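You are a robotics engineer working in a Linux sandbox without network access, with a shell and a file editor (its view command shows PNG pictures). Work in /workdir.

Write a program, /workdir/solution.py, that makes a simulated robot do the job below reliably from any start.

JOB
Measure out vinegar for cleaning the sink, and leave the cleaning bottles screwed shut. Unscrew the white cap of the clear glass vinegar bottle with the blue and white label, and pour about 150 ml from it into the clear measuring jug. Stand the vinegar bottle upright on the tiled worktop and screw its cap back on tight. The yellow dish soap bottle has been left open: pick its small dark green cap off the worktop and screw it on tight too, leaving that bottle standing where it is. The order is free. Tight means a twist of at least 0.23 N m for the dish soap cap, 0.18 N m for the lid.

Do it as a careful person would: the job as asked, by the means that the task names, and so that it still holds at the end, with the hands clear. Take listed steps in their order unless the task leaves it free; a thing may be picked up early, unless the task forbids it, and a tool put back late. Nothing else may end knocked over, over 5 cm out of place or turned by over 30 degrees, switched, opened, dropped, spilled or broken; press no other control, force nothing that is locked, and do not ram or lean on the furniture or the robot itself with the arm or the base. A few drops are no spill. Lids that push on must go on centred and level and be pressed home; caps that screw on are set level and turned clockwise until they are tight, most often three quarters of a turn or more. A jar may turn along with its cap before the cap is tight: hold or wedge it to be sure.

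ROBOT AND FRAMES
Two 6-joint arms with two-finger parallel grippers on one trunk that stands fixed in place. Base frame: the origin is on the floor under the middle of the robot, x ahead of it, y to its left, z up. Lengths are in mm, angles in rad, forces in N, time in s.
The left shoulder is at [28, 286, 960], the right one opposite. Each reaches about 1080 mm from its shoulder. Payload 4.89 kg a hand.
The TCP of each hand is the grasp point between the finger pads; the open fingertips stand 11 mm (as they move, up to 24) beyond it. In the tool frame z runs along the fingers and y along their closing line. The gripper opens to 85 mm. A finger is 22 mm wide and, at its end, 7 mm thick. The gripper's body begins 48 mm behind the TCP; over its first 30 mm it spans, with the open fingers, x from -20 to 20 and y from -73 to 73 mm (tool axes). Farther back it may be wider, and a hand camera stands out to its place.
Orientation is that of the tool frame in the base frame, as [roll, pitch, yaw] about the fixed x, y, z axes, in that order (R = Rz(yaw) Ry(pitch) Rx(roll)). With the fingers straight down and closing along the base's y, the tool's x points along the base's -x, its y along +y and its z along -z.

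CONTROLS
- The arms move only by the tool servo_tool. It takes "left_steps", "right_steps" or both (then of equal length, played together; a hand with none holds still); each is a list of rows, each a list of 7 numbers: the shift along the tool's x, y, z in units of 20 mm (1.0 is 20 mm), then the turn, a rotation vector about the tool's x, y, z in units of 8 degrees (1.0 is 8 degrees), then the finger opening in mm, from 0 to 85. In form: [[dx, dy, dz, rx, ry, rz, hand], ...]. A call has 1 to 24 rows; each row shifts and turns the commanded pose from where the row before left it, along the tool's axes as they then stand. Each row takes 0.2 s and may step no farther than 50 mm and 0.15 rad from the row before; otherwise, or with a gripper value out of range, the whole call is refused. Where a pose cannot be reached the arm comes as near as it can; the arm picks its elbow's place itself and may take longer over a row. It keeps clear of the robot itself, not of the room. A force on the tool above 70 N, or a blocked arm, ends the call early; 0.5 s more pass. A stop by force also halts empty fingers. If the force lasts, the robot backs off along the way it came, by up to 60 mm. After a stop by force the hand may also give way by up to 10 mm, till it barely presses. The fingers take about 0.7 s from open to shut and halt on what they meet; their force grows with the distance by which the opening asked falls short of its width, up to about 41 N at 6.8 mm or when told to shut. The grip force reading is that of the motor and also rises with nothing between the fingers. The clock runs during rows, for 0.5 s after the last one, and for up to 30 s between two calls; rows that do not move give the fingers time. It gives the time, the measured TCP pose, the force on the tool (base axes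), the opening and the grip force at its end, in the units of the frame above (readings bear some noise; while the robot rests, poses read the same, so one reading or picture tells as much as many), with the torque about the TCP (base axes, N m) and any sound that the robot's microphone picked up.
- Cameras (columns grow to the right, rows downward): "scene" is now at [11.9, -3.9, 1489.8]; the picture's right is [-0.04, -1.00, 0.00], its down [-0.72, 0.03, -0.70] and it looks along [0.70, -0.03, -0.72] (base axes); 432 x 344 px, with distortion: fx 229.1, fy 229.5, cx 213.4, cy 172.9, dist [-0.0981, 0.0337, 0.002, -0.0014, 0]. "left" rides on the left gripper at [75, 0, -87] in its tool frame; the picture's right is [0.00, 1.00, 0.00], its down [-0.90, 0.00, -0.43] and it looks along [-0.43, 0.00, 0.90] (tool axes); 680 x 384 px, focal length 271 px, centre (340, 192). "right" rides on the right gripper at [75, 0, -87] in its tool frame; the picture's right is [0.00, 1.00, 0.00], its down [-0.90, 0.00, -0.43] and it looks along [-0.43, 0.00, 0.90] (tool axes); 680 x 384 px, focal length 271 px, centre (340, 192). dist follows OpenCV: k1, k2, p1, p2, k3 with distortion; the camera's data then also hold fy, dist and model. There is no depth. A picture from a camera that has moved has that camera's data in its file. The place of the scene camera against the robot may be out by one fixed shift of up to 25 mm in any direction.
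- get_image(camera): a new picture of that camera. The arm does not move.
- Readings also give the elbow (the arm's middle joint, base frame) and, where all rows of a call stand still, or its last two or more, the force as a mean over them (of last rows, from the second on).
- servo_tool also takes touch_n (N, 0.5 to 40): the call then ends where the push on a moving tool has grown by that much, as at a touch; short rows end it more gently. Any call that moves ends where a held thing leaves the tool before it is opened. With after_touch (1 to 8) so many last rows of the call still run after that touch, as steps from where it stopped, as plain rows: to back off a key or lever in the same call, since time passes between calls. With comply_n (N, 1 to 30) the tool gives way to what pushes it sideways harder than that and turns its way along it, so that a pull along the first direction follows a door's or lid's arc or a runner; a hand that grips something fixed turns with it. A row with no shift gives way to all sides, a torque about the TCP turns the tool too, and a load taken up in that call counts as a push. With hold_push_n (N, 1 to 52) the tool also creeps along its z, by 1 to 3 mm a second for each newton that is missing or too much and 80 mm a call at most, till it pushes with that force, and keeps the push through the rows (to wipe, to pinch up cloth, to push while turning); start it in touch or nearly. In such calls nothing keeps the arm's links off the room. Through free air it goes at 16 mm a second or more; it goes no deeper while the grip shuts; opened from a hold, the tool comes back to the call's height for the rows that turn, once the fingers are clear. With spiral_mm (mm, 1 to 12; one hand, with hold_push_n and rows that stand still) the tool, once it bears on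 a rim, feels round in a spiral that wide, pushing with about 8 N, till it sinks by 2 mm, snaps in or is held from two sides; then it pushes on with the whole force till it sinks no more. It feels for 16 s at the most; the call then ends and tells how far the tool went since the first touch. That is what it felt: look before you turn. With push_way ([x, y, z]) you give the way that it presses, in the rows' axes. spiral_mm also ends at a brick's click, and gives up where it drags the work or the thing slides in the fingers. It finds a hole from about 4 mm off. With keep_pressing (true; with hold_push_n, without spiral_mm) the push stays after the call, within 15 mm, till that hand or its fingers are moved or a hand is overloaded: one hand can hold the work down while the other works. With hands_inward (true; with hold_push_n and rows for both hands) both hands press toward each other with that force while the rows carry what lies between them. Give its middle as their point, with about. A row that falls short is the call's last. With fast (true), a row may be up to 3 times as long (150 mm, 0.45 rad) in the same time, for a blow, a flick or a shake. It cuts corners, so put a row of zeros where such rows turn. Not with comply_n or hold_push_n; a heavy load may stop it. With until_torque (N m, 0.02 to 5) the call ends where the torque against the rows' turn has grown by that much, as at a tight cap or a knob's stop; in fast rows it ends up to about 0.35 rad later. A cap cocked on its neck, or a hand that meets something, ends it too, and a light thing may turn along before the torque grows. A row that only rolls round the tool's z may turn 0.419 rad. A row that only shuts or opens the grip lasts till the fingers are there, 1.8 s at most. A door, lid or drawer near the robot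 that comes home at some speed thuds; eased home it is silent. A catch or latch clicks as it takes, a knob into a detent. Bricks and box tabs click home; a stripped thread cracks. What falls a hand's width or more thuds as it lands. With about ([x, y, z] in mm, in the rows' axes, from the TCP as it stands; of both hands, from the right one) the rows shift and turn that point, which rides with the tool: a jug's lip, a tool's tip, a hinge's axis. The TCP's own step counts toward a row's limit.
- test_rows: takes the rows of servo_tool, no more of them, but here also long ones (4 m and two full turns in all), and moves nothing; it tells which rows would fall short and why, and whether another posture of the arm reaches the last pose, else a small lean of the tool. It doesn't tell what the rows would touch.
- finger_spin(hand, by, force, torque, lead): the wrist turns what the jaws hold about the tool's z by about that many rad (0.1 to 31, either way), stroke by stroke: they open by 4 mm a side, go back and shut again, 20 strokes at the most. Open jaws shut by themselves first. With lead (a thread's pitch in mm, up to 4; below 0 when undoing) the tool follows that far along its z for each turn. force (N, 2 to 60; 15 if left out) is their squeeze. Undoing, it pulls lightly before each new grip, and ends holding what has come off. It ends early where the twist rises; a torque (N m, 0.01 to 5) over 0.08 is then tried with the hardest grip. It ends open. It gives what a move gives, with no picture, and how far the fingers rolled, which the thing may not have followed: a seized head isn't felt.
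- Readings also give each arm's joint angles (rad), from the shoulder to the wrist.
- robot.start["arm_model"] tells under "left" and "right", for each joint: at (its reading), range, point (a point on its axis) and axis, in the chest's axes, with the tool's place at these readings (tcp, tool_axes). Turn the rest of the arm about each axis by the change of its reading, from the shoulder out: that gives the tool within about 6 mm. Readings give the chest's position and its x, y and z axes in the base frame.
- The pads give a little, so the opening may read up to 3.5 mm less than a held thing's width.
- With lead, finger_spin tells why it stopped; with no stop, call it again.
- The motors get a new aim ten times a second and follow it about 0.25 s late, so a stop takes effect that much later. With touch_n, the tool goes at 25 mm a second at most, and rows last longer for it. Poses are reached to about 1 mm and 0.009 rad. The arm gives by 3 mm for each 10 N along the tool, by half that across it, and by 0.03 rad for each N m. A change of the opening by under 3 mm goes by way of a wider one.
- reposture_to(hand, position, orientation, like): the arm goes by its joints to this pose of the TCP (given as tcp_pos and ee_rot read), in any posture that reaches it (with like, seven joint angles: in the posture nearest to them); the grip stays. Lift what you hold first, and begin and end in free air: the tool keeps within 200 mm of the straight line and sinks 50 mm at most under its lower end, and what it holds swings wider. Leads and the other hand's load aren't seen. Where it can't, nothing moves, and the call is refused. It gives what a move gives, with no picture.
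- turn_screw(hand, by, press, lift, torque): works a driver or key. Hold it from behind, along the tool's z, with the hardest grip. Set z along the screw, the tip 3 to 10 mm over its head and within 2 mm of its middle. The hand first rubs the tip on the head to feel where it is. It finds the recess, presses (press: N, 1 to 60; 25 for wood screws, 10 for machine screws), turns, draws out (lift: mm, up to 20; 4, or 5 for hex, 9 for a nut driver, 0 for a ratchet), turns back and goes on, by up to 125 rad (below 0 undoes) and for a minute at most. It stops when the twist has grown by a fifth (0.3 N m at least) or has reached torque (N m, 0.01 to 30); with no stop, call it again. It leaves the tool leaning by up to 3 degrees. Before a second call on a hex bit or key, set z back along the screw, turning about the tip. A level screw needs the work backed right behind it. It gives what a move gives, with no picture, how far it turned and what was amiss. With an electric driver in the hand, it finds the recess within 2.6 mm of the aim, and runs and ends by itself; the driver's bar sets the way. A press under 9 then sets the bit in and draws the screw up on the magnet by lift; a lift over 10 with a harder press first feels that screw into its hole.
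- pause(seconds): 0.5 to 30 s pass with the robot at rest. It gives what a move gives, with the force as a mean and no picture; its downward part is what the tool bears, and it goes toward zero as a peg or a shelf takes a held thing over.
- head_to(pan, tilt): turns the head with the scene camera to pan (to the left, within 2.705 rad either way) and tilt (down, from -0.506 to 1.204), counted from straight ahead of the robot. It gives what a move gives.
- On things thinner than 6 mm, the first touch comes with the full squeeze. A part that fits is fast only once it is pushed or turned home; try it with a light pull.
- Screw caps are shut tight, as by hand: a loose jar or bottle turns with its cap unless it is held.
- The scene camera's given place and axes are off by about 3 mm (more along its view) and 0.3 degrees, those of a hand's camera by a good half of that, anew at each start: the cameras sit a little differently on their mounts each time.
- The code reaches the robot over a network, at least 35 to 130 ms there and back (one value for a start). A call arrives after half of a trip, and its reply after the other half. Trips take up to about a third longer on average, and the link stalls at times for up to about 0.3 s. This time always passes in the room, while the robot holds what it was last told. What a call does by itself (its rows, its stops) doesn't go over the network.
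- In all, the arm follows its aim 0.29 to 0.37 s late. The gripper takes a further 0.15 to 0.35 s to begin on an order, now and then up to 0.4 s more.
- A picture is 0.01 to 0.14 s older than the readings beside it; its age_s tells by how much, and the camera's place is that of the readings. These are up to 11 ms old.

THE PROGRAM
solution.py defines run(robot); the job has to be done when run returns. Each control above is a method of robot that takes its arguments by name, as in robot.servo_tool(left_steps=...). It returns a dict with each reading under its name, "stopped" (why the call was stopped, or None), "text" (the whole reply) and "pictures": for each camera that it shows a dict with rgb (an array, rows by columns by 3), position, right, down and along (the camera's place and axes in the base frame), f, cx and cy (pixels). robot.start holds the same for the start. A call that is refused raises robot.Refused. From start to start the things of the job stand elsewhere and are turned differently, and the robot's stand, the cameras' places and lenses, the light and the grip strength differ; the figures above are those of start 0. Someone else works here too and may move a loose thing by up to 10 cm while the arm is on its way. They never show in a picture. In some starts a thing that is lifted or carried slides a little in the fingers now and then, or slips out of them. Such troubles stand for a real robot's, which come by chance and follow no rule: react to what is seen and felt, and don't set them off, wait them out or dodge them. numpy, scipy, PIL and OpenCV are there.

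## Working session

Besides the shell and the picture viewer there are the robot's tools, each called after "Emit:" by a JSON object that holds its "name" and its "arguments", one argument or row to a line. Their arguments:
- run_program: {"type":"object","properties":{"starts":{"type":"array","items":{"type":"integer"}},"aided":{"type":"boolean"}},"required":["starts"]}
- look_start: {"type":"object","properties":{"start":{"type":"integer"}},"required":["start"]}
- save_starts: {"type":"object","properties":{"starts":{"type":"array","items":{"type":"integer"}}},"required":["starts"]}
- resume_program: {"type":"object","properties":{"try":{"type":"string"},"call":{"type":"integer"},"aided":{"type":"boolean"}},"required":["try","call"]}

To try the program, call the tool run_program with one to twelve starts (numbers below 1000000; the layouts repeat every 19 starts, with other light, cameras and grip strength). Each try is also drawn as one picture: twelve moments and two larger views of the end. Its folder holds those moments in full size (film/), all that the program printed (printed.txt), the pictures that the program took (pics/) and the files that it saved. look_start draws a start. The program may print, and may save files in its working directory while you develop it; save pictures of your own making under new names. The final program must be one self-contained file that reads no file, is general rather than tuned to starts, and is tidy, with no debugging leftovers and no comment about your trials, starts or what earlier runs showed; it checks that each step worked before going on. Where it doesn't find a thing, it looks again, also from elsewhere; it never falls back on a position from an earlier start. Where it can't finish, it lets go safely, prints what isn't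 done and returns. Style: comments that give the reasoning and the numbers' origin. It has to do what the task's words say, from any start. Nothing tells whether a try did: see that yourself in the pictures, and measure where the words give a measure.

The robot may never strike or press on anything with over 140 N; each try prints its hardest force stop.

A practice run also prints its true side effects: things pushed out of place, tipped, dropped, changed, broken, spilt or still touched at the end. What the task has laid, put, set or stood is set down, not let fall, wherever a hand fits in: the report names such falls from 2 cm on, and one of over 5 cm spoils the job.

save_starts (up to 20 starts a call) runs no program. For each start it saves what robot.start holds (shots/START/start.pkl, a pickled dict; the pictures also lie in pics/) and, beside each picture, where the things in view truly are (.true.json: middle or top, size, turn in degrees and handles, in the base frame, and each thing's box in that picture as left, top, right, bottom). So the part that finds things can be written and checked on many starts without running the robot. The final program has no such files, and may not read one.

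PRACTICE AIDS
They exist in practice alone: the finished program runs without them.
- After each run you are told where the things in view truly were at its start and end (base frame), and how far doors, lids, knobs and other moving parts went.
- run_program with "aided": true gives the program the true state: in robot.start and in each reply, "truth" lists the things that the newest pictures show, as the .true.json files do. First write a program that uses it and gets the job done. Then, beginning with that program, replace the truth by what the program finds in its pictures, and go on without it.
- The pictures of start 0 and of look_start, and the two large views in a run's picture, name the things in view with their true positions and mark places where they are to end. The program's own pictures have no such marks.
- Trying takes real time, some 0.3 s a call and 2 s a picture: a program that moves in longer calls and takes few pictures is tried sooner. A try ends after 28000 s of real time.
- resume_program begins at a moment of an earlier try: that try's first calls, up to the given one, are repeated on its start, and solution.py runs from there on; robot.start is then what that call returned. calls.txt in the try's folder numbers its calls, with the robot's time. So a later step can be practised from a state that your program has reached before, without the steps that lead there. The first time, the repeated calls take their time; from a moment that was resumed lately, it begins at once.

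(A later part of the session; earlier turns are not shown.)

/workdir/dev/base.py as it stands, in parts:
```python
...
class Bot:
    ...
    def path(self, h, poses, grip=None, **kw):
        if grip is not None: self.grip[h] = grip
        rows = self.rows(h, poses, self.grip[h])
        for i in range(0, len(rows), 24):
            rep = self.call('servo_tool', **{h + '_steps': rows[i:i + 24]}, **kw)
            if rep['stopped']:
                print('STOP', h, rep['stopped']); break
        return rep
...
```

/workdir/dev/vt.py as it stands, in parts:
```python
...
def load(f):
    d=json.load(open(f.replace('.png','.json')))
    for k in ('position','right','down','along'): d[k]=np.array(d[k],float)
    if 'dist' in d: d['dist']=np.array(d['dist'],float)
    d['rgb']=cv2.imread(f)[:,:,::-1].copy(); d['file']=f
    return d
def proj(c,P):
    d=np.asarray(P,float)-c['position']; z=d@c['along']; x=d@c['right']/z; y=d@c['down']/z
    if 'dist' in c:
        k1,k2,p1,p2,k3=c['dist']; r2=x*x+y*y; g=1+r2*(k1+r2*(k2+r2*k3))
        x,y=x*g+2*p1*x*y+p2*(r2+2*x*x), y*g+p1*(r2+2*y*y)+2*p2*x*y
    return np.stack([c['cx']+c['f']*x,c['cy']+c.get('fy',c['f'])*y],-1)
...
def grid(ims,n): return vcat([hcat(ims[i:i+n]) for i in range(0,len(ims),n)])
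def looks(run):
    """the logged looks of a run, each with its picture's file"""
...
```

```bash
cd /workdir; cat dev/p2_stub.py; echo ------; cat dev/p3.py
```

```text
@dataclass(frozen=True)
class Thing:
    name: str
    height: float
    width: float
    hull: tuple

VINEGAR = Thing("vinegar bottle", 233.0, 66.0, ((34, 150), (26, 185), (17, 237)))
SOAP = Thing("dish soap bottle", 186.0, 60.0, ((31, 145), (15, 190)))
JUG = Thing("measuring jug", 145.0, 120.0, ((60, 145),))
WHITE_CAP = Thing("lid", 18.0, 32.0, ((16, 18),))
GREEN_CAP = Thing("dish soap cap", 16.0, 27.0, ((14, 16),))
------


# ---------------------------------------------------------------------------- driving the robot

class Hands:
    """The robot's controls in terms of poses in the base frame."""

    def __init__(self, robot):
        self.robot = robot
        self.reading = dict(robot.start)
        self.opening = {"left": 85.0, "right": 85.0}
        # Rows go on from the commanded pose, not from the measured one, so it is kept here.
        self.aim = {hand: self.pose(hand) for hand in self.opening}

    def call(self, control, **arguments):
        reply = getattr(self.robot, control)(**arguments)
        self.reading.update(reply)
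        return reply

    def pose(self, hand):
        return (np.array(self.reading[hand + "_tcp_pos"], float),
                Rotation.from_euler("xyz", self.reading[hand + "_ee_rot"]).as_matrix())

    def width(self, hand):
        return self.reading[hand + "_grip_width"]

    def roll(self, hand):
        return self.reading[hand + "_joint angles"][-1]

    def weigh(self, hand, seconds):
        """The weight that the hand bears, in N; its noise is about 0.14 / sqrt(seconds)."""
        return -self.call("pause", seconds=seconds)[hand + "_mean force"][2]

    def follow(self, hand, poses, **options):
        """Go through poses, one a row. Returns why the robot stopped early, or None."""
        for first in range(0, len(poses), 24):
            rows, (point, axes) = [], self.aim[hand]
            for next_point, next_axes in poses[first:first + 24]:
                shift = axes.T @ (next_point - point) / 20.0
                swing = rotvec(axes.T @ next_axes) / math.radians(8.0)
                rows.append([*shift.tolist(), *swing.tolist(), self.opening[hand]])
                point, axes = next_point, next_axes
            stopped = self.call("servo_tool", **{hand + "_steps": rows}, **options)["stopped"]
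            self.aim[hand] = self.pose(hand) if stopped or "hold_push_n" in options else (point, axes)
            if stopped:
                return stopped
        return None

    def line(self, hand, pose, step=35.0, turn=0.13, **options):
        """Go straight to a pose; two rows at rest let the arm, 0.3 s late, catch up."""
        return self.follow(hand, between(self.aim[hand], pose, step, turn) + [pose] * 2, **options)

    def centre(self, hand, pose):
        """Work off the joints' play of about 1 mm by the measured pose."""
        for _ in range(4):
            point, axes = self.pose(hand)
            miss, swing = pose[0] - point, rotvec(pose[1] @ axes.T)
            if math.hypot(miss[0], miss[1]) < 0.6 and np.linalg.norm(swing) < 0.01:
                break
            aim = self.aim[hand]
            self.line(hand, (aim[0] + 0.7 * miss, rot(0.7 * swing) @ aim[1]))

    def grip(self, hand, opening):
        self.opening[hand] = float(opening)
        self.follow(hand, [self.aim[hand]])
        self.follow(hand, [self.aim[hand]])
        return self.width(hand)

    def spin(self, hand, **arguments):
        stopped = self.call("finger_spin", hand=hand, **arguments)["stopped"]
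        self.aim[hand] = self.pose(hand)
        return stopped or ""

    def reposture(self, hand, pose):
        self.call("reposture_to", hand=hand, position=pose[0].tolist(), like=solve_arm(hand, pose)[0],
                  orientation=Rotation.from_matrix(pose[1]).as_euler("xyz").tolist())
        self.aim[hand] = self.pose(hand)


# ---------------------------------------------------------------------------- planning

GRIP_HEIGHT = 82.0      # both bottles are straight here, and the wrist clears the worktop
STAND_OFF = 110.0       # the bottle hand comes down this far short of a bottle and looks again
SAFE_GAP, AMPLE_GAP = 8.0, 35.0
CROCKERY_DEPTH = 250.0  # the crockery begins this far behind the worktop's front edge
CUPBOARD_DEPTH, CUPBOARD_Z = 365.0, 1435.0   # the wall cupboard's handles and underside


class Room:
    """What stands where, and which ways are free."""

    def __init__(self, hands):
        self.hands = hands
        self.front = self.left_end = None     # x of the worktop's front edge, y of its left end
        self.places = {}                      # thing -> (x, y), for things that stand on the worktop
        self.handle = None                    # the azimuth of the jug's handle, once seen
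        self.load = {"left": None, "right": None}   # balls round what a hand carries, in its frame

    def posts(self, without=()):
        posts = [(*place, radius, TOP + height) for thing, place in self.places.items()
                 if thing not in without for radius, height in thing.hull]
        if JUG in self.places and JUG not in without:
            # The handle stands out to 105 mm from the jug's axis and the spout, opposite, to 74.
            # As long as the handle is unseen, it may be on any side.
            sides = np.arange(12) * math.pi / 6 if self.handle is None else [self.handle]
            posts += [(*(self.places[JUG] + out * heading(a)[:2]), radius, TOP + height)
                      for a in sides for out, radius, height in ((83, 22, 135), (-54, 20, 145))]
        return posts

    def balls(self, hand, pose=None, opening=None):
        """Balls round an arm and its load, as it stands now unless a pose is given."""
        pose = self.hands.aim[hand] if pose is None else pose
        balls = arm_balls(hand, pose, self.hands.width(hand) if opening is None else opening)
        if balls is None or self.load[hand] is None:
            return balls
        return np.vstack([balls, placed(self.load[hand], pose)])

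    def gap(self, hand, poses, without=(), opening=None, alone=False):
        """The least clearance of an arm over some poses; minus infinity if one is out of reach."""
        balls = [self.balls(hand, pose, opening) for pose in poses]
        if any(b is None for b in balls):
            return -math.inf
        balls = np.vstack(balls)
        gap = gap_to_posts(balls, self.posts(without))
        other = None if alone else self.balls("left" if hand == "right" else "right")
        if other is not None:
            gap = min(gap, gap_between(balls, other))
        if self.front is not None:
            x, y, z, radius = balls.T
            cupboard = np.hypot(np.maximum(self.front + CUPBOARD_DEPTH - x, 0), np.maximum(CUPBOARD_Z - z, 0))
            gap = min(gap, (np.minimum(cupboard, self.left_end - y) - radius).min())
        return gap

    def route(self, hand, goal, without=(), alone=False):
        """Rows' poses to a goal: up, across and down, as low as is amply clear, else the clearest."""
        start = self.hands.aim[hand]
        ends = self.gap(hand, [start, goal], without, alone=alone)
        best_gap, best = -math.inf, None
        low, high = sorted((start[0][2], goal[0][2]))
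        levels = [(start[0][2], goal[0][2]), (high, high), (low, low)]
        levels += [(z, z) for z in (1120.0, 1200.0, 1260.0, 1320.0) if z > low]
        for back in (0.0, 120.0, 240.0):
            for level in levels:
                a, b = ((np.array([*pose[0][:2], z]), pose[1]) for pose, z in zip((start, goal), level))
                middle = (a[0] + b[0]) / 2 - [back, 0, 0]
                halfway = middle, a[1] @ rot(rotvec(a[1].T @ b[1]) / 2)
                # The cap hand may have to roll the long way round, to stay in its joint's range.
                for via in [halfway] + [(middle, rot(UP * math.pi) @ halfway[1])] * (hand == CAP_HAND):
                    poses = []
                    for leg in ((start, a), (a, via), (via, b), (b, goal)):
                        poses += between(*leg, 35.0, 0.13) + [leg[1]] * (leg[1] is not via)
                    gap = self.gap(hand, poses, without, alone=alone)
                    if gap > best_gap:
                        best_gap, best = gap, poses
                    if gap > -math.inf and gap >= min(AMPLE_GAP, ends - 3):
                        return poses
        if best is None or best_gap < min(SAFE_GAP, ends - 3):
            raise Trouble(f"no clear way for the {hand} arm")
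        return best

    def waiting_poses(self, balls):
        """Poses of the cap hand clear of some balls; first those over the worktop, where a cap
        that slips out can be picked up again."""
        poses = []
        for depth in (150.0, 70.0, -60.0, -160.0):
            for y in (self.left_end - 240.0, self.left_end - 340.0):
                for z in (1220.0, 1290.0, 1360.0):
                    pose = rolled_down(np.array([self.front + depth, y, z]), 0.0)
                    gap = self.gap(CAP_HAND, [pose])
                    if gap > SAFE_GAP:
                        gap = min(gap + 20, gap_between(self.balls(CAP_HAND, pose), balls), 50.0)
                        poses.append((gap, pose))
        return [pose for gap, pose in sorted(poses, key=lambda p: -p[0]) if gap > SAFE_GAP]

    def lookouts(self, place, radius, height):
        """Poses of the cap hand that face a thing, those with the freest sight of it first."""
        target = above(place, height / 2)
        points = np.array([above(place, z) + radius * heading(a) for z in (0, height) for a in range(6)])
        hiding = np.vstack([self.balls(BOTTLE_HAND)] + [
            chain(above(spot, 30), above(spot, thing.height - 50), thing.width / 2, 4)
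            for thing, spot in self.places.items() if thing in (VINEGAR, SOAP) and apart(spot, place) > 30])
        poses = []
        for yaw in np.arange(-2.4, 1.0, 0.3):
            for lean in (0.35, 0.65, 0.95):
                for distance in (260.0, 340.0):
                    axes = down_axes(yaw, lean)
                    pose = target - distance * axes[:, 2], axes
                    if self.gap(CAP_HAND, [pose]) > AMPLE_GAP:
                        merit = -hidden(pose[0] + axes @ CAMERA_IN_TOOL, points, hiding).mean()
                        merit += 0.3 * (pose[0][0] > self.front + 60) - 0.1 * lean - distance / 2000
                        poses.append((merit, pose))
        return [pose for _, pose in sorted(poses, key=lambda p: -p[0])]

    @staticmethod
    def way_in(place, azimuth, dip):
        """The bottle hand's poses over its stand-off, at it, and round a bottle."""
        grasp = above(place, GRIP_HEIGHT), side_axes(azimuth, dip)
        stand_off = shifted(grasp, -STAND_OFF * heading(azimuth) + 20 * UP)
        return shifted(stand_off, 200 * UP - 30 * heading(azimuth)), stand_off, grasp

    def way_in_poses(self, place, azimuth, dip):
        over, stand_off, grasp = self.way_in(place, azimuth, dip)
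        return [over] + between(over, stand_off, 70, 1) + between(stand_off, grasp, 40, 1)

    def side_grasps(self, bottle, without=()):
        """(merit, gap, azimuth, dip) of the free ways to a bottle, the best first."""
        ways = []
        for dip in (0.2, 0.05):         # nearly level, the arm reaches 30 mm farther
            for azimuth in np.arange(-0.5, 1.75, 0.1):
                poses = self.way_in_poses(self.places[bottle], azimuth, dip)
                gap = self.gap(BOTTLE_HAND, poses, (bottle, *without), 85.0, alone=True)
                if gap > SAFE_GAP:
                    ways.append((min(gap, 50.0) - 15 * abs(azimuth - 0.5) + 30 * dip, gap, azimuth, dip))
        return sorted(ways, reverse=True)

    def cap_hand_gap(self, bottle, place):
        """The cap hand's clearance while it looks at and turns the cap of a bottle at a place."""
        poses = [rolled_down(above(place, bottle.height + rise), roll)
                 for rise in (10.0, 70.0) for roll in (-2.4, -0.8, 0.8, 2.4)]
        return self.gap(CAP_HAND, poses, (bottle,), 50.0, alone=True)

    def vinegar_place(self, near, dip):
        """(place, azimuth) to stand the vinegar bottle at, as near to a given place as may be.

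        Both hands have to get at it there, and it must leave the ways to the soap bottle and to
        loose caps free.
        """
        soap_ways = []
        if SOAP in self.places:
            for _, gap, azimuth, soap_dip in self.side_grasps(SOAP, without=(VINEGAR,)):
                poses = self.way_in_poses(self.places[SOAP], azimuth, soap_dip)
                soap_ways.append((gap - 40 * max(0.0, azimuth - 1.0),
                                  np.vstack([arm_balls(BOTTLE_HAND, pose, 85.0) for pose in poses])))
        spots = [np.array([self.front + depth, y]) for depth in np.arange(90.0, CROCKERY_DEPTH - 50, 35.0)
                 for y in np.arange(-200.0, self.left_end - 230, 35.0)]
        if self.front + 70 < near[0]:
            spots.append(np.array(near))
        others = self.posts(without=(VINEGAR,))
        best_gap, best = SAFE_GAP, None
        for spot in sorted(spots, key=lambda s: apart(s, near)):
            hull = [(*spot, radius, TOP + height) for radius, height in VINEGAR.hull]
            # 90 mm round its axis leave room for a gripper at it or at its neighbour.
            gap = min([apart(spot, post) - post[2] - 90.0 for post in others] + [AMPLE_GAP])
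            if gap > best_gap and soap_ways:
                gap = min(gap, max(min(g, gap_to_posts(balls, hull) - 10) for g, balls in soap_ways))
            if gap > best_gap:
                gap = min(gap, self.cap_hand_gap(VINEGAR, spot))
            for azimuth in (0.5, 0.7, 0.3, 0.9, 0.1, 1.1, -0.1):
                if gap > best_gap:
                    poses = self.way_in_poses(spot, azimuth, dip)
                    poses.append(shifted(poses[-1], 130 * UP))
                    own = min(gap, self.gap(BOTTLE_HAND, poses, (VINEGAR,), 85.0, alone=True))
                    if own > best_gap:
                        best_gap, best = own, (spot, azimuth)
        if best is None:
            raise Trouble("no free place for the vinegar bottle")
        return best

    def pouring_pose(self, azimuth, side, tilt, mouth, upright):
        """The bottle hand's pose with the bottle tilted toward the jug (side 1: to the right).

        mouth is the bottle's mouth and upright its axes when standing, both in the tool's frame.
        Level, the mouth is 42 mm over the rim, which the body (33 mm) then clears, and 15 mm
        short of the jug's axis, as the stream falls forward. Less tilted, it is higher, so that
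        the bottle's foot stays over the rim.
        """
        lean = max(0.0, math.cos(tilt))
        axes = rot(heading(azimuth) * side * tilt) @ rot(UP * azimuth) @ upright.T
        back = side * heading(azimuth + math.pi / 2) * (15 + 130 * lean ** 3)
        return above(self.places[JUG], JUG.height + 42 + 215 * lean) + back - axes @ mouth, axes

    def pouring_way(self, mouth, upright):
        """(azimuth, side) with the most room for the whole tilt."""
        ways = []
        for side in (1, -1):
            for azimuth in np.arange(-0.6, 1.3, 0.15):
                poses = [self.pouring_pose(azimuth, side, t, mouth, upright) for t in np.linspace(0, 1.8, 9)]
                gap = min(self.gap(BOTTLE_HAND, poses, (JUG,), alone=True),
                          self.gap(BOTTLE_HAND, poses, alone=True) + 45)
                # The bottle's foot stays over the worktop's bare front part.
                foot = poses[-1][0] + poses[-1][1] @ (mouth - VINEGAR.height * upright[:, 2])
                deep = max(0.0, foot[0] - self.front - CROCKERY_DEPTH)
                if gap > 20:
                    ways.append((min(gap, 50.0) - 10 * abs(azimuth - 0.2) + 5 * side - deep / 5, azimuth, side))
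        if not ways:
            raise Trouble("no room to pour into the jug")
        return max(ways)[1:]
```

```bash
cd /workdir; cat dev/job0.py; echo ------; cat dev/vt.py; echo -----; cat dev/lay.py; echo ----; cat dev/mont.py
```

```text
import json
class Job:
    def __init__(self, robot):
        self.hands = Hands(robot); self.room = Room(self.hands)
        self.truth = {}; self.log = open('looks.jsonl', 'w'); self.n = 0
        h = self.hands; call = h.call
        def logged(control, **kw):
            rep = call(control, **kw); self.n += 1
            extra = [l for l in rep['text'].split('\n') if not l.startswith(('left_', 'right_', 'left joints', 'right joints', 'chest', 'head', 'time_s', 'taken'))]
            if extra: print('   >>', self.n, rep['time_s'], control, [e[:130] for e in extra])
            self.note(rep)
            return rep
        h.call = logged
        self.note(robot.start)
    def note(self, rep):
        for t in rep.get('truth') or []:
            old = self.truth.get(t['name'])
            if old and 'centre' in t and 'foot_top_z' in t and old['foot_top_z'][0] < 908 and t['foot_top_z'][0] < 908 and apart(old['centre'], t['centre']) > 8:
                print('MOVED', self.n, rep['time_s'], t['name'], old['centre'], t['centre'], old['yaw'], t['yaw'], t['tilt'])
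            self.truth[t['name']] = t
    def look(self, tag, *cams):
        h = self.hands
        for c in cams:
            rep = h.call('get_image', camera=c)
            self.log.write(json.dumps(dict(tag=tag, cam=c, n=self.n, truth=self.truth, seen=[t['name'] for t in rep['truth']], reading={k: v for k, v in rep.items() if k not in ('text', 'pictures', 'truth')})) + '\n'); self.log.flush()
        for th in (VINEGAR, SOAP, JUG, GREEN_CAP):
            t = self.truth.get(th.name)
            if t and t['foot_top_z'][0] < 908:
                self.room.places[th] = np.array(t['centre'][:2])
                if th is JUG:
                    self.room.handle = math.radians(t['yaw']); self.room.places[th] -= 15 * heading(self.room.handle)[:2]
            else:
                self.room.places.pop(th, None)
    def inhand(self, hand, th, tag):
        p, R = self.hands.pose(hand); t = self.truth[th.name]
        o = R.T @ (np.array(t['centre']) - p)
        print('INHAND', self.n, tag, th.name, o.round(1), 'tilt', t['tilt'], 'w', self.hands.width(hand))
        if np.linalg.norm(o) > 60:
            self.look('lost', 'left', 'right', 'scene'); print('LOST', self.truth[th.name]); raise Trouble('lost')
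        return o
    def make_room(self, poses):
        balls = np.vstack([self.room.balls('right', p) for p in poses])
        if gap_between(balls, self.room.balls('left')) < AMPLE_GAP:
            print('making room'); self.go_any(self.room.waiting_poses(balls))
    def go_any(self, poses):
        for p in poses:
            try: r = self.room.route('left', p)
            except Trouble: continue
            return self.go('left', p)
        raise Trouble('nowhere to go')
    def park(self):
        self.go_any(self.room.waiting_poses(self.room.balls('right')))
    def go(self, hand, goal, without=(), then=()):
        poses = self.room.route(hand, goal, without, alone=hand == 'right')
        if hand == 'right': self.make_room(poses + list(then))
        s = self.hands.follow(hand, poses + [goal])
        if s:
            self.hands.weigh(hand, 2); self.look('stopped', 'left', 'right', 'scene'); raise Trouble(s)
    def grasp(self, bottle):
        h, room = self.hands, self.room
        for _ in range(3):
            place = room.places[bottle]
            _, gap, az, dip = room.side_grasps(bottle)[0]
            print('grasp', bottle.name, round(gap), round(az, 2), dip)
            over, off, grasp = room.way_in(place, az, dip)
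            self.go('right', over, then=(off, grasp)); self.look('over_' + bottle.name, 'right', 'left')
            if apart(place, room.places[bottle]) > 8: continue
            h.line('right', off); self.look('off_' + bottle.name, 'right')
            if apart(place, room.places[bottle]) > 8: h.line('right', over); continue
            h.line('right', grasp, step=10, touch_n=4); self.look('at_' + bottle.name, 'right')
            if apart(place, room.places[bottle]) > 8: h.line('right', off); h.line('right', over); continue
            print('width', h.grip('right', 0), h.reading['right_gripper_force']); self.look('held_' + bottle.name, 'right')
            self.inhand('right', bottle, 'grasp')
            return az, dip
    def release(self, bottle, az, dip):
        h = self.hands
        h.grip('right', 85)
        over, off, grasp = self.room.way_in(h.pose('right')[0], az, dip)
        self.make_room([off, over]); h.line('right', off, step=20); self.look('left_' + bottle.name, 'right'); h.line('right', over)
    def screw_on(self, bottle, cap, torque):
        h = self.hands
        place = self.room.places[bottle]
        for roll in (-0.4, 2.7):
            self.go('left', rolled_down(above(place, bottle.height + 75), roll), (bottle,)); self.look('mouth_' + bottle.name, 'left')
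        o = self.inhand('left', cap, 'over')
        place = self.room.places[bottle] + np.random.normal(0, 1, 2)
        p, R = rolled_down(above(place, bottle.height + cap.height / 2), 2.7); p = p - R @ o
        h.line('left', (p + 5 * UP, R), step=15); h.centre('left', (p + 5 * UP, R))
        s = h.line('left', (p - 16 * UP, R), step=2, touch_n=4)
        self.look('touch_' + bottle.name, 'left')
        print('touch sunk', (p - h.pose('left')[0]).round(1), np.array(self.truth[cap.name]['centre'][:2]) - self.room.places[bottle])
        if p[2] - h.pose('left')[0][2] < 4:
            h.follow('left', [h.aim['left']] * 3, hold_push_n=8, spiral_mm=6)
            self.look('spiral_' + bottle.name, 'left')
            print('spiral sunk', (p - h.pose('left')[0]).round(1), np.array(self.truth[cap.name]['centre'][:2]) - self.room.places[bottle], self.truth[bottle.name]['tilt'])
        for k in range(2):
            a = h.aim['left']
            s = h.follow('left', [(a[0], rot(-UP * 0.14 * i) @ a[1]) for i in range(1, 20)], hold_push_n=4, until_torque=0.15)
            print('turn sunk', (p - h.pose('left')[0]).round(1), h.roll('left'), h.reading['left_moment'], h.reading['left_ft_force'])
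            if s: break
        h.spin('left', by=12, force=30, lead=3, torque=torque)
        self.look('tight_' + bottle.name, 'left')
        print('final', self.truth[cap.name], self.truth[bottle.name])
        h.grip('left', 55); h.line('left', shifted(h.aim['left'], 60 * UP)); self.look('shut_' + bottle.name, 'left')
    def run(self):
        h, room = self.hands, self.room
        w = self.truth['tiled worktop']['top']; room.front, room.left_end = w[0] - 365, w[1] + 690
        park = (np.array([400, 380, 1290.]), down_axes(-0.6, 0.3))
        self.look('start')
        h.line('left', (np.array([420, 300, 1320.]), down_axes(0.0, 0.3))); self.look('survey', 'left')
        h.line('right', (np.array([340, -250, 1320.]), down_axes(0)))
        rest = (np.array([room.front - 50, -230, 1270.]), side_axes(-0.1, 0.5))
        h.reposture('right', rest); h.line('right', rest); self.look('survey', 'right', 'scene')
        h.line('left', (np.array([room.front - 30, 60, 1300.]), down_axes(0.0, 0.3))); self.look('survey', 'left')
        az, dip = self.grasp(VINEGAR)
        home = room.places[VINEGAR]
        h.opening['left'] = 55.0
        for roll in (0.4, -2.7):
            self.go('left', rolled_down(above(home, 233 + 50), roll), (VINEGAR,)); self.look('lid', 'left')
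        c = np.array(self.truth['lid']['centre']); pose = rolled_down(c + 12 * UP, -2.7)
        h.line('left', pose, step=8); h.centre('left', pose); h.grip('left', 0); self.look('lid_gripped', 'left')
        h.spin('left', by=-15, force=40, lead=-3)
        h.line('left', shifted(h.aim['left'], 60 * UP), step=10); self.look('lid_off', 'left'); self.inhand('left', WHITE_CAP, 'off')
        p, R = h.pose('right'); mouth = R.T @ (above(room.places[VINEGAR], 233) - p); U = side_axes(0, dip).T
        self.go_any(room.lookouts(room.places[JUG], 55, 145))
        self.look('watch', 'left'); self.inhand('left', WHITE_CAP, 'watch')
        s = h.line('right', shifted(h.aim['right'], 20 * UP), step=5); w0 = h.weigh('right', 20); print('weight', w0)
        self.look('lifted', 'right'); self.inhand('right', VINEGAR, 'lifted')
        room.load['right'] = np.array([[*(U[:, 2] * (z - 82)), r] for z, r in ((25, 36), (60, 35), (95, 35), (130, 34), (165, 25), (195, 17), (222, 17))])
        paz, side = room.pouring_way(mouth, U); print('pour', paz, side)
        P = lambda d: room.pouring_pose(paz, side, math.radians(d), mouth, U)
        self.go('right', P(0)); self.go_any(room.lookouts(room.places[JUG], 55, 145)); self.look('pour0', 'left', 'right'); self.make_room([P(d) for d in range(0, 101, 10)]); self.inhand('right', VINEGAR, 'pour0')
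        h.line('right', P(0))
        h.follow('right', [P(d) for d in range(4, 81, 4)]); d = 80; lost = 0
        self.look('pour72', 'right'); self.inhand('right', VINEGAR, 'pour72')
        trace = []
        while lost < 1.42 and d < 110:
            d += 2 if lost < 0.3 else max(0.3, (1.486 - lost) / 0.4)
            h.follow('right', between(h.aim['right'], P(d), 5, 0.02))
            if lost >= 0.3: h.weigh('right', 7)
            lost = w0 - h.weigh('right', 3 if lost < 0.3 else 10); trace.append((round(d, 1), round(lost, 2)))
        print(trace)
        self.look('poured', 'right'); self.inhand('right', VINEGAR, 'poured')
        h.follow('right', [P(x) for x in np.linspace(d, 0, 23)]); print('POURED', (w0 - h.weigh('right', 20)) / 0.0099)
        spot, az = room.vinegar_place(home, dip); print('place', spot, az)
        pose = room.way_in(spot, az, dip)[2]
        self.go('right', shifted(pose, 20 * UP)); self.look('placing', 'right', 'left'); self.inhand('right', VINEGAR, 'placing')
        h.line('right', shifted(pose, -10 * UP), step=2, touch_n=8); room.load['right'] = None
        h.grip('right', 76); h.grip('right', 0); self.look('placed', 'right', 'left'); self.inhand('right', VINEGAR, 'placed')
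        self.screw_on(VINEGAR, WHITE_CAP, 0.3)
        self.park()
        self.release(VINEGAR, az, dip)
        self.go('right', rest); self.look('survey2', 'right', 'left')
        for _ in range(3):
            place = room.places[GREEN_CAP]
            gap, roll = max((min(40, room.gap('left', [rolled_down(above(place, z), r) for z in (26, 80, 140, 200)], (GREEN_CAP,), 50)) - abs(r), r) for r in np.arange(-2.8, 2.9, 0.2))
            self.go('left', rolled_down(above(place, 290), roll)); self.look('green_far', 'left')
            if apart(place, room.places[GREEN_CAP]) > 8: continue
            h.line('left', rolled_down(above(place, 65), roll)); self.look('green_near', 'left')
            if apart(place, room.places[GREEN_CAP]) > 8: continue
            break
        pose = rolled_down(above(place, 26), roll)
        h.line('left', pose, step=5, touch_n=5); h.centre('left', pose); h.grip('left', 0); self.look('green_gripped', 'left'); self.inhand('left', GREEN_CAP, 'gripped')
        h.line('left', shifted(pose, 40 * UP), step=10); self.look('green_lifted', 'left'); self.inhand('left', GREEN_CAP, 'lifted')
        self.park()
        az, dip = self.grasp(SOAP)
        self.screw_on(SOAP, GREEN_CAP, 0.34)
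        self.park()
        self.release(SOAP, az, dip)
        self.go('right', rest); self.look('end', 'right', 'left')

def run(robot):
    try:
        Job(robot).run()
        print('DONE')
    except Exception:
        import traceback; print(traceback.format_exc()[-700:])
    print(' ' * 2500)
------
import json, numpy as np, cv2, glob, math
def load(f):
    d=json.load(open(f.replace('.png','.json')))
    for k in ('position','right','down','along'): d[k]=np.array(d[k],float)
    if 'dist' in d: d['dist']=np.array(d['dist'],float)
    d['rgb']=cv2.imread(f)[:,:,::-1].copy(); d['file']=f
    return d
def proj(c,P):
    d=np.asarray(P,float)-c['position']; z=d@c['along']; x=d@c['right']/z; y=d@c['down']/z
    if 'dist' in c:
        k1,k2,p1,p2,k3=c['dist']; r2=x*x+y*y; g=1+r2*(k1+r2*(k2+r2*k3))
        x,y=x*g+2*p1*x*y+p2*(r2+2*x*x), y*g+p1*(r2+2*y*y)+2*p2*x*y
    return np.stack([c['cx']+c['f']*x,c['cy']+c.get('fy',c['f'])*y],-1)
def rect(c,xy,w=60,h=(-20,260),s=3):
    """picture on the vertical plane through xy that faces the camera, with a 10 mm grid of ticks"""
    d=np.array([*xy,0])-c['position']; d[2]=0; d/=np.linalg.norm(d); r=np.array([d[1],-d[0],0])
    U,Z=np.meshgrid(np.arange(-w,w,1/s),np.arange(h[1],h[0],-1/s))
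    P=np.array([*xy,903.])+U[...,None]*r+Z[...,None]*[0,0,1]
    uv=proj(c,P).astype(np.float32)-0.5
    im=cv2.remap(c['rgb'],uv[...,0],uv[...,1],cv2.INTER_CUBIC)[:,:,::-1].copy()
    for z in range(0,h[1],10):
        y=int((h[1]-z)*s)
        for u in range(-w,w,10): cv2.circle(im,(int((u+w)*s),y),1,(0,0,255) if u else (255,0,0),-1)
        if z%20==0: cv2.putText(im,str(z),(0,y+4),0,0.4,(0,255,0),1)
    return im
def circ(c,xy,z,r,n=60):
    a=np.linspace(0,2*np.pi,n,endpoint=False)
    return proj(c,np.stack([xy[0]+r*np.cos(a),xy[1]+r*np.sin(a),a*0+z],-1))
def crop(c,pts,s=4,pad=25,draw=True):
    lo=np.maximum(pts.min(0).astype(int)-pad,0); hi=pts.max(0).astype(int)+pad
    im=cv2.resize(c['rgb'][lo[1]:hi[1],lo[0]:hi[0],::-1],None,fx=s,fy=s,interpolation=cv2.INTER_CUBIC)
    if draw:
        for p in pts: cv2.circle(im,tuple(np.round((p-lo)*s-0.5).astype(int)),1,(0,0,255),-1)
    return im
def hcat(ims):
    H=max(i.shape[0] for i in ims)
    return np.hstack([np.pad(i,((0,H-i.shape[0]),(0,4),(0,0))) for i in ims])
def vcat(ims):
    W=max(i.shape[1] for i in ims)
    return np.vstack([np.pad(i,((0,4),(0,W-i.shape[1]),(0,0))) for i in ims])
def grid(ims,n): return vcat([hcat(ims[i:i+n]) for i in range(0,len(ims),n)])
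def looks(run):
    """the logged looks of a run, each with its picture's file"""
    L=[json.loads(l) for l in open(run+'/looks.jsonl')]
    fs=sorted([f for f in glob.glob(run+'/pics/*.png') if not f.split('/')[-1].startswith('000_')],key=lambda f:int(f.split('/')[-1].split('_')[0]))
    fs=fs[len(fs)-len(L):] if len(fs)>len(L) else fs
    for l,f in zip(L,fs):
        assert f.endswith(l['cam']+'.png'),(f,l['cam']); l['file']=f
    return L[:len(fs)]
-----
import json, numpy as np, math
def layout(i):
    T={}
    for c in ['scene','left','right']:
        for t in json.load(open(f'/workdir/shots/{i%19}/pics/000_{c}.true.json'))['things']: T[t['name']]=t
    w=np.array(T['tiled worktop']['top'][:2]); a=math.radians(T['measuring jug']['yaw'])
    return dict(edge=w[0]-365, wy=w[1], vinegar=np.array(T['vinegar bottle']['centre'][:2]), soap=np.array(T['dish soap bottle']['centre'][:2]),
       jug=np.array(T['measuring jug']['centre'][:2])-15*np.array([math.cos(a),math.sin(a)]), handle=a, green=w+[-290,230])
----
import sys, cv2, numpy as np
out=sys.argv[1]; cols=int(sys.argv[2]); fs=sys.argv[3:]
ims=[cv2.imread(f) for f in fs]
H=max(i.shape[0] for i in ims); W=max(i.shape[1] for i in ims)
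o=[]
for f,i in zip(fs,ims):
    c=np.zeros((H,W,3),np.uint8); c[:i.shape[0],:i.shape[1]]=i
    cv2.putText(c,'/'.join(f.split('/')[-3::2]),(4,14),0,0.5,(0,255,255),1); o.append(c)
while len(o)%cols: o.append(o[0]*0)
cv2.imwrite(out,np.vstack([np.hstack(o[r:r+cols]) for r in range(0,len(o),cols)]))
```

```bash
cd /workdir; ls runs; cat > /tmp/a.py <<'E'
import sys; sys.path.insert(0,'/workdir/dev')
from vt import *
runs=sorted(glob.glob('/workdir/runs/010_*'))+sorted(glob.glob('/workdir/runs/009_*'))
ims=[]
for r in runs[:4]:
    L=looks(r)
    for l in L:
        if l['tag']=='survey' and l['cam']!='scene': ims.append(cv2.imread(l['file']))
cv2.imwrite('/tmp/m.png',grid(ims,3))
print([ (l['tag'],l['cam']) for l in L])
print(json.dumps(L[3]['truth'],indent=0)[:200])
for k,t in L[3]['truth'].items(): print(k,t)
E
python3 /tmp/a.py
```

```text
002_start0
003_start0
004_start0
005_start0
006_start0
007_start1
007_start16
007_start3
008_start21
008_start26
009_start21
009_start26
010_start42
010_start43
010_start44
010_start46
010_start47
010_start48
010_start49
010_start51
010_start52
010_start56
[('survey', 'left'), ('survey', 'right'), ('survey', 'scene'), ('survey', 'left'), ('over_vinegar bottle', 'right'), ('over_vinegar bottle', 'left'), ('off_vinegar bottle', 'right'), ('at_vinegar bottle', 'right'), ('held_vinegar bottle', 'right'), ('lid', 'left'), ('lid', 'left'), ('lid_gripped', 'left'), ('lid_off', 'left'), ('watch', 'left'), ('lifted', 'right'), ('pour0', 'left'), ('pour0', 'right'), ('pour72', 'right'), ('poured', 'right'), ('placing', 'right'), ('placing', 'left'), ('placed', 'right'), ('placed', 'left'), ('mouth_vinegar bottle', 'left'), ('mouth_vinegar bottle', 'left'), ('touch_vinegar bottle', 'left'), ('spiral_vinegar bottle', 'left'), ('tight_vinegar bottle',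 'left'), ('shut_vinegar bottle', 'left'), ('left_vinegar bottle', 'right'), ('survey2', 'right'), ('survey2', 'left'), ('green_far', 'left'), ('green_near', 'left'), ('green_gripped', 'left'), ('green_lifted', 'left'), ('over_dish soap bottle', 'right'), ('over_dish soap bottle', 'left'), ('off_dish soap bottle', 'right'), ('at_dish soap bottle', 'right'), ('held_dish soap bottle', 'right'), ('mouth_dish soap bottle', 'left'), ('mouth_dish soap bottle', 'left'), ('touch_dish soap bottle', 'left'), ('spiral_dish soap bottle', 'left'), ('tight_dish soap bottle', 'left'), ('shut_dish soap bottle', 'left'), ('left_dish soap bottle', 'right'), ('end', 'right'), ('end', 'left')]
{
"vinegar bottle": {
"name": "vinegar bottle",
"centre": [
505.0,
131.0,
1019.0
],
"size": [
66.0,
66.0,
233.0
],
"yaw": -51.0,
"tilt": 0,
"foot_top_z": [
903.0,
1136.0
]
},
"measuring jug": {
"name"
vinegar bottle {'name': 'vinegar bottle', 'centre': [505.0, 131.0, 1019.0], 'size': [66.0, 66.0, 233.0], 'yaw': -51.0, 'tilt': 0, 'foot_top_z': [903.0, 1136.0]}
measuring jug {'name': 'measuring jug', 'centre': [458.0, -203.0, 975.0], 'size': [173.0, 120.0, 145.0], 'yaw': -106.0, 'tilt': 0, 'foot_top_z': [903.0, 1048.0], 'handles': [[435.0, -280.0, 983.0]]}
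tiled worktop {'name': 'tiled worktop', 'top': [770.0, 20.0, 903.0], 'size': [1380.0, 730.0], 'yaw': -90.0}
dish soap bottle {'name': 'dish soap bottle', 'centre': [631.0, 166.0, 996.0], 'size': [60.0, 60.0, 186.0], 'yaw': -147.0, 'tilt': 0, 'foot_top_z': [903.0, 1089.0]}
lid {'name': 'lid', 'centre': [505.0, 131.0, 1130.0], 'size': [32.0, 32.0, 18.0], 'yaw': -51.0, 'tilt': 0, 'foot_top_z': [1121.0, 1139.0]}
dish soap cap {'name': 'dish soap cap', 'centre': [480.0, 250.0, 911.0], 'size': [27.0, 27.0, 16.0], 'yaw': -90.0, 'tilt': 0, 'foot_top_z': [903.0, 919.0]}
```

View /tmp/m.png

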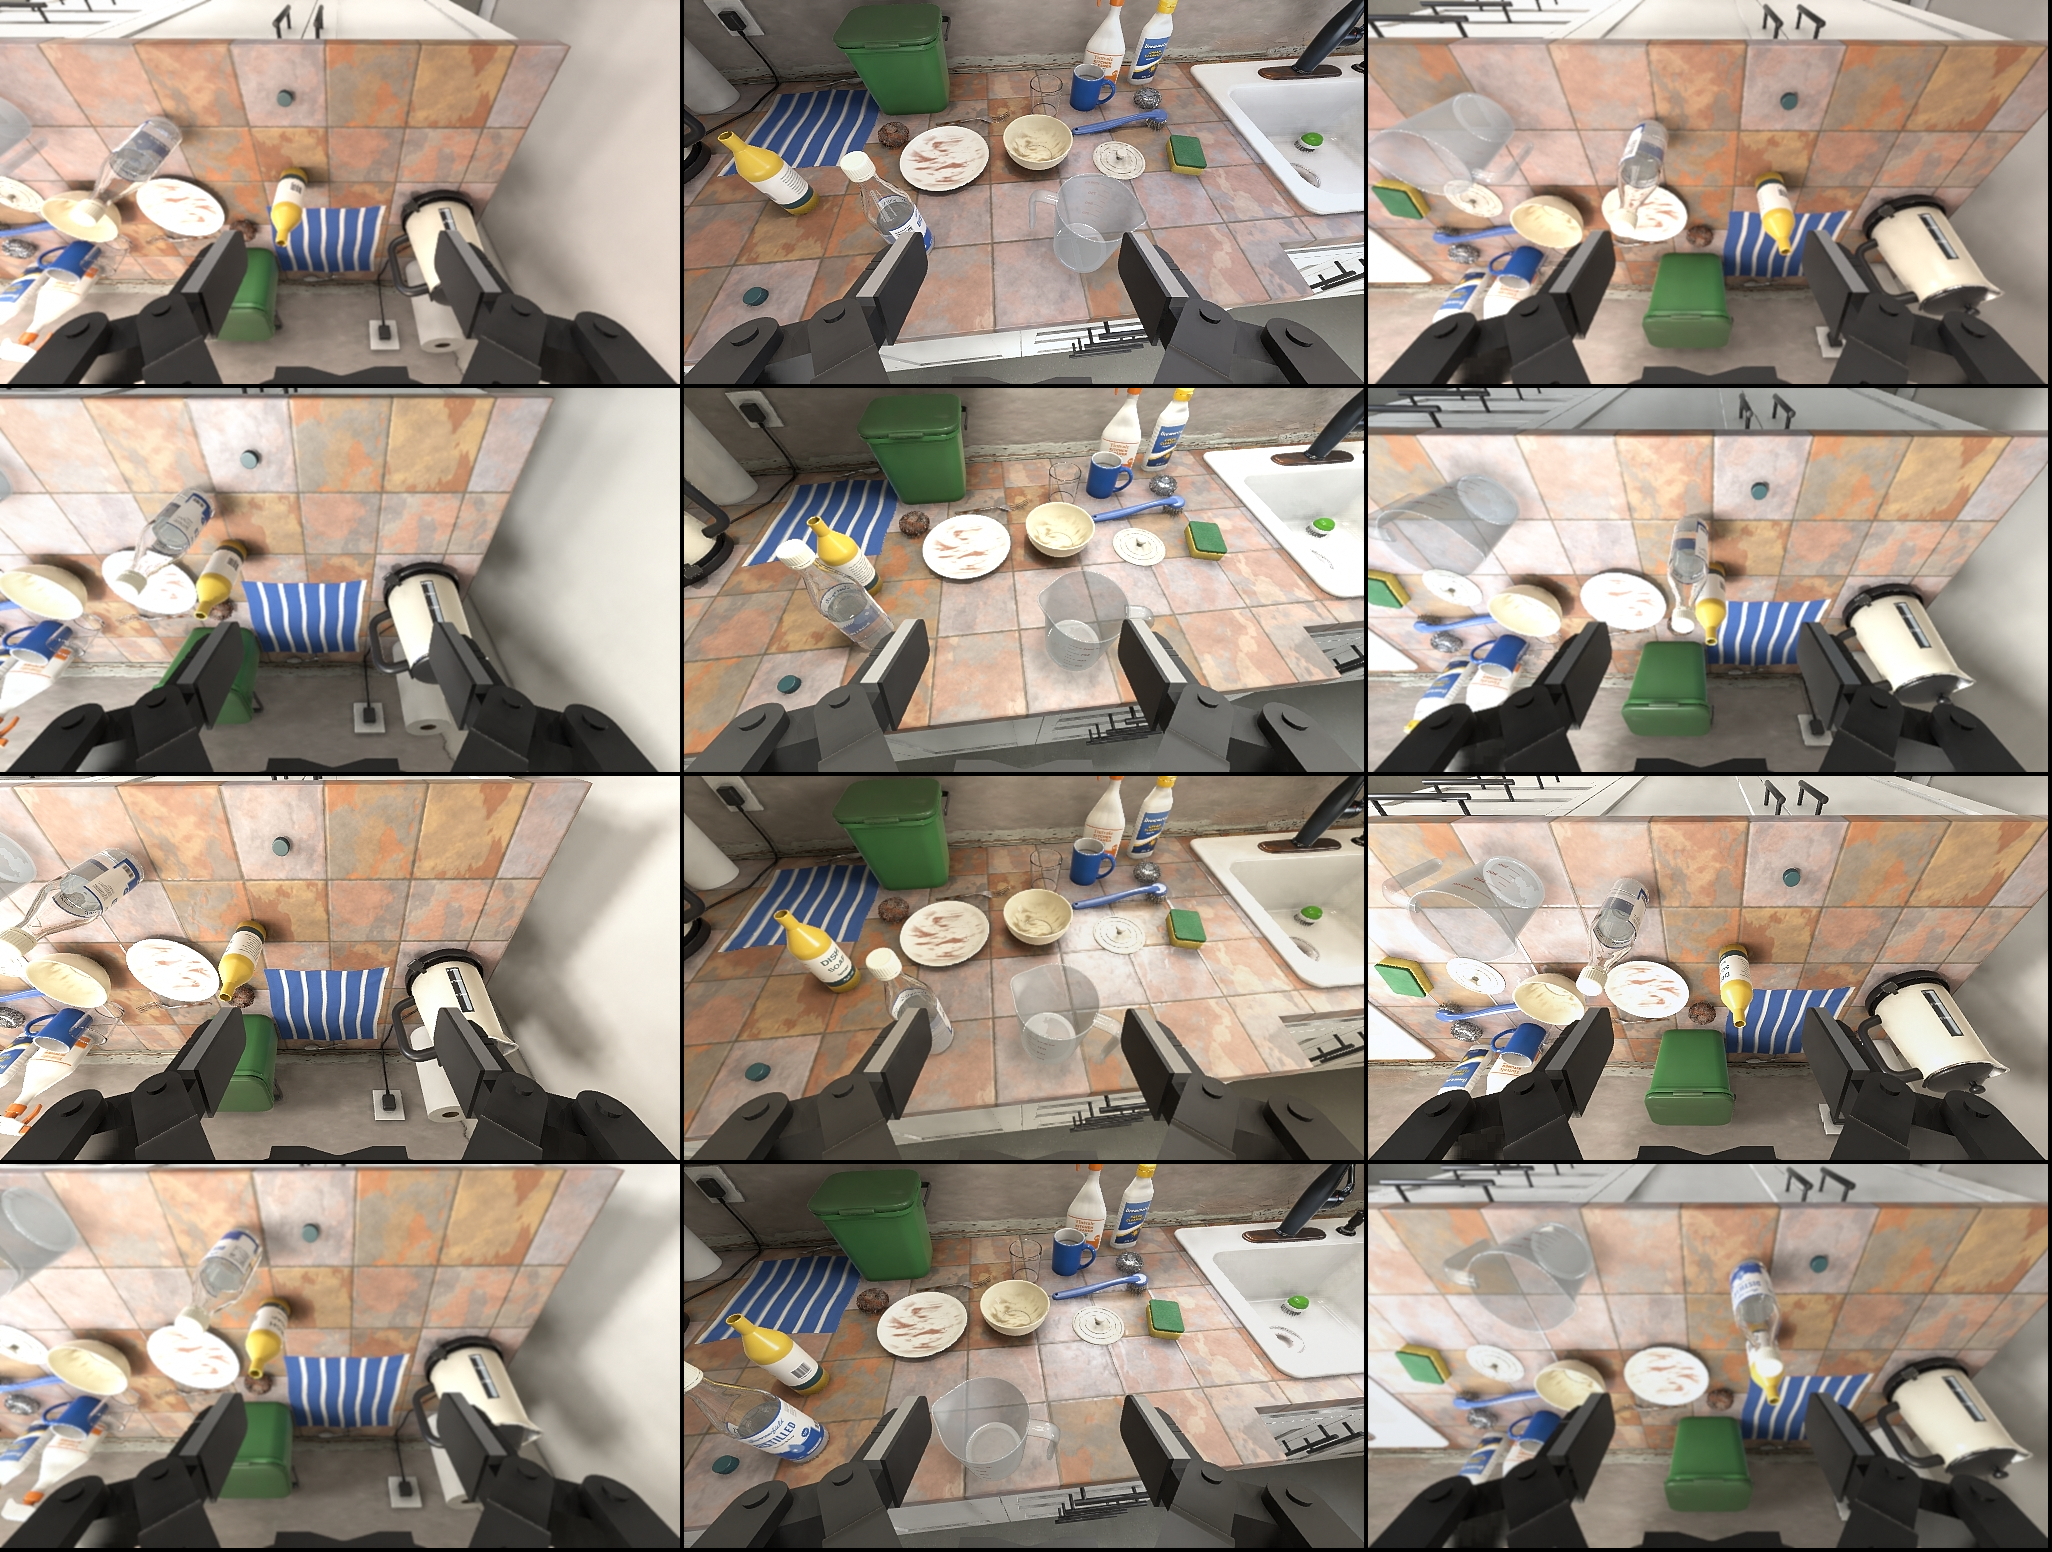

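```bash
cd /workdir; cat > dev/ds.py <<'E'
import sys; sys.path.insert(0,'/workdir/dev')
from vt import *
import os
def runs(pats=('007','009','010')):
    return [r for p in pats for r in sorted(glob.glob(f'/workdir/runs/{p}_*')) if os.path.exists(r+'/looks.jsonl')]
def tplace(l,name):
    t=l['truth'].get(name)
    if t is None: return None
    p=np.array(t['centre'][:2],float)
    if name=='measuring jug':
        a=math.radians(t['yaw']); p-=15*np.array([math.cos(a),math.sin(a)])
    return p
E
cat > /tmp/a.py <<'E'
import sys; sys.path.insert(0,'/workdir/dev')
from ds import *
ims=[]
for r in runs():
    L=looks(r)
    S=[l for l in L if l['tag']=='survey' and l['cam']!='scene']
    for l in S:
        c=load(l['file']); w=l['truth']['tiled worktop']['top']
        X,Y=np.meshgrid(np.arange(w[0]-355,w[0]-130,5),np.arange(w[1]-500,w[1]+600,5))
        uv=proj(c,np.stack([X,Y,X*0+903],-1)).reshape(-1,2).astype(int)
        ok=(uv[:,0]>=0)&(uv[:,0]<680)&(uv[:,1]>=0)&(uv[:,1]<(230 if l['cam']=='left' else 330))
        col=c['rgb'][uv[ok,1],uv[ok,0]].astype(float)
        col=col[col[:,0]>100]
        fin=np.vstack([c['rgb'][320:370,110:150].reshape(-1,3),c['rgb'][320:370,530:570].reshape(-1,3)]).mean(0)
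        lg=np.log(col+1)
        print(r[-7:],l['cam'][0],np.median(col,0),'rg',np.percentile(lg[:,0]-lg[:,1],[5,50,95]).round(2),'gb',np.percentile(lg[:,1]-lg[:,2],[5,50,95]).round(2),'fin',fin.round(0),np.log(fin[0]/fin[1]).round(2),np.log(fin[1]/fin[2]).round(2))
E
python3 /tmp/a.py
```

```text
_start1 l [202. 172. 149.] rg [0.04 0.14 0.31] gb [0.05 0.15 0.34] fin [35. 31. 27.] 0.09 0.15
_start1 l [190.  153.5 126. ] rg [0.08 0.17 0.33] gb [0.08 0.18 0.34] fin [47. 43. 38.] 0.08 0.12
_start1 r [152. 131. 117.] rg [0.03 0.13 0.31] gb [0.03 0.12 0.32] fin [74. 70. 65.] 0.05 0.08
_start1 r [186. 157. 132.] rg [0.04 0.14 0.3 ] gb [0.05 0.15 0.34] fin [97. 92. 86.] 0.05 0.07
start16 l [196. 173. 153.] rg [0.   0.1  0.28] gb [0.03 0.12 0.32] fin [38. 37. 34.] 0.03 0.07
start16 l [183. 158. 132.] rg [0.   0.13 0.29] gb [0.03 0.15 0.31] fin [43. 42. 39.] 0.02 0.07
start16 r [160. 136. 117.] rg [0.05 0.14 0.31] gb [0.08 0.14 0.35] fin [69. 65. 58.] 0.06 0.11
start16 r [163. 135. 113.] rg [0.05 0.15 0.32] gb [0.09 0.18 0.39] fin [73. 69. 62.] 0.06 0.11
_start3 l [208. 182. 164.] rg [-0.01  0.09  0.24] gb [0.02 0.09 0.27] fin [29. 29. 27.] 0.03 0.07
_start3 l [242. 213. 189.] rg [0.   0.08 0.23] gb [0.   0.11 0.24] fin [52. 51. 49.] 0.02 0.05
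_start3 r [186. 159. 146.] rg [0.04 0.13 0.3 ] gb [0.04 0.09 0.29] fin [99. 92. 87.] 0.07 0.06
_start3 r [195.  156.  131.5] rg [0.05 0.15 0.32] gb [0.04 0.13 0.31] fin [94. 88. 82.] 0.07 0.07
start21 l [218. 173. 146.] rg [0.1  0.2  0.39] gb [0.09 0.18 0.37] fin [43. 37. 31.] 0.16 0.18
start21 r [179. 158. 138.] rg [0.05 0.13 0.31] gb [0.08 0.12 0.35] fin [57. 52. 47.] 0.08 0.12
start21 l [236. 190. 159.] rg [0.03 0.19 0.39] gb [0.09 0.17 0.38] fin [48. 41. 34.] 0.16 0.18
start26 l [193. 153. 134.] rg [0.11 0.22 0.37] gb [0.06 0.15 0.33] fin [30. 25. 22.] 0.17 0.15
start26 r [186. 157. 140.] rg [0.06 0.15 0.33] gb [0.05 0.09 0.3 ] fin [76. 68. 63.] 0.1 0.08
start26 l [191. 152. 129.] rg [0.11 0.22 0.37] gb [0.06 0.15 0.34] fin [39. 33. 29.] 0.16 0.13
start42 l [199. 162. 139.] rg [0.04 0.18 0.34] gb [0.02 0.14 0.3 ] fin [46. 43. 41.] 0.06 0.04
start42 r [166. 149. 141.] rg [0.01 0.13 0.34] gb [-0.01  0.05  0.29] fin [81. 78. 77.] 0.04 0.01
start42 l [186. 155. 135.] rg [0.03 0.17 0.35] gb [0.01 0.13 0.31] fin [53. 50. 48.] 0.06 0.05
start43 l [223. 194. 176.] rg [0.02 0.09 0.25] gb [0.01 0.09 0.25] fin [33. 32. 31.] 0.02 0.05
start43 r [197. 176. 162.] rg [0.01 0.09 0.25] gb [0.03 0.08 0.29] fin [87. 86. 82.] 0.01 0.05
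start43 l [218. 194. 178.] rg [0.   0.09 0.24] gb [-0.    0.08  0.26] fin [39. 39. 37.] 0.02 0.05
start44 l [214. 181. 154.] rg [0.02 0.14 0.31] gb [0.04 0.14 0.3 ] fin [38. 36. 32.] 0.07 0.09
start44 r [168. 147. 129.] rg [0.03 0.13 0.35] gb [0.05 0.12 0.37] fin [70. 65. 57.] 0.08 0.13
start44 l [197. 167. 147.] rg [0.02 0.13 0.31] gb [0.02 0.13 0.32] fin [41. 38. 35.] 0.07 0.09
start46 l [208. 181. 162.] rg [0.01 0.11 0.27] gb [0.02 0.11 0.29] fin [34. 33. 30.] 0.04 0.08
start46 r [165. 150. 138.] rg [0.02 0.1  0.26] gb [0.02 0.08 0.29] fin [61. 58. 53.] 0.05 0.09
start46 l [181. 158. 141.] rg [0.01 0.11 0.26] gb [0.02 0.11 0.3 ] fin [35. 34. 32.] 0.03 0.07
start47 l [253. 206. 164.] rg [0.   0.16 0.37] gb [0.11 0.2  0.38] fin [40. 33. 26.] 0.19 0.22
start47 r [180. 152. 137.] rg [0.06 0.14 0.34] gb [0.07 0.11 0.35] fin [80. 73. 66.] 0.09 0.1
start47 l [246.5 192.  156. ] rg [0.01 0.18 0.38] gb [0.11 0.19 0.4 ] fin [56. 47. 39.] 0.17 0.18
start48 l [216. 180. 156.] rg [0.05 0.15 0.32] gb [0.06 0.15 0.33] fin [33. 30. 25.] 0.1 0.16
start48 r [176. 155. 136.] rg [0.05 0.14 0.33] gb [0.06 0.11 0.33] fin [68. 63. 57.] 0.08 0.11
start48 l [212. 178. 155.] rg [0.03 0.14 0.31] gb [0.05 0.14 0.34] fin [43. 39. 34.] 0.09 0.14
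start49 l [230. 193. 167.] rg [0.03 0.13 0.3 ] gb [0.06 0.13 0.33] fin [49. 45. 39.] 0.1 0.14
start49 r [216. 177. 148.] rg [0.08 0.16 0.36] gb [0.1  0.15 0.37] fin [98. 87. 76.] 0.11 0.14
start49 l [228. 192. 163.] rg [0.03 0.13 0.3 ] gb [0.07 0.14 0.34] fin [60. 55. 48.] 0.1 0.13
start51 l [215. 182. 156.] rg [0.07 0.14 0.31] gb [0.06 0.14 0.31] fin [47. 43. 39.] 0.08 0.1
start51 r [205. 187. 171.] rg [0.01 0.1  0.29] gb [0.04 0.08 0.31] fin [80. 78. 74.] 0.02 0.06
start51 l [219. 187. 163.] rg [0.03 0.13 0.31] gb [0.05 0.14 0.32] fin [53. 50. 46.] 0.06 0.09
start52 l [228. 180. 147.] rg [0.09 0.19 0.36] gb [0.1  0.18 0.35] fin [38. 33. 28.] 0.15 0.17
start52 r [204. 171. 157.] rg [0.07 0.16 0.34] gb [0.03 0.08 0.29] fin [93. 84. 79.] 0.11 0.07
start52 l [215. 172. 143.] rg [0.09 0.19 0.37] gb [0.09 0.17 0.36] fin [46. 40. 34.] 0.14 0.16
start56 l [223. 189. 165.] rg [0.04 0.15 0.3 ] gb [0.06 0.15 0.33] fin [36. 32. 29.] 0.09 0.12
start56 r [203. 179. 161.] rg [0.04 0.12 0.3 ] gb [0.04 0.09 0.3 ] fin [99. 93. 86.] 0.06 0.08
start56 l [248. 211. 180.] rg [0.   0.14 0.3 ] gb [0.04 0.15 0.34] fin [57. 52. 47.] 0.09 0.1
```

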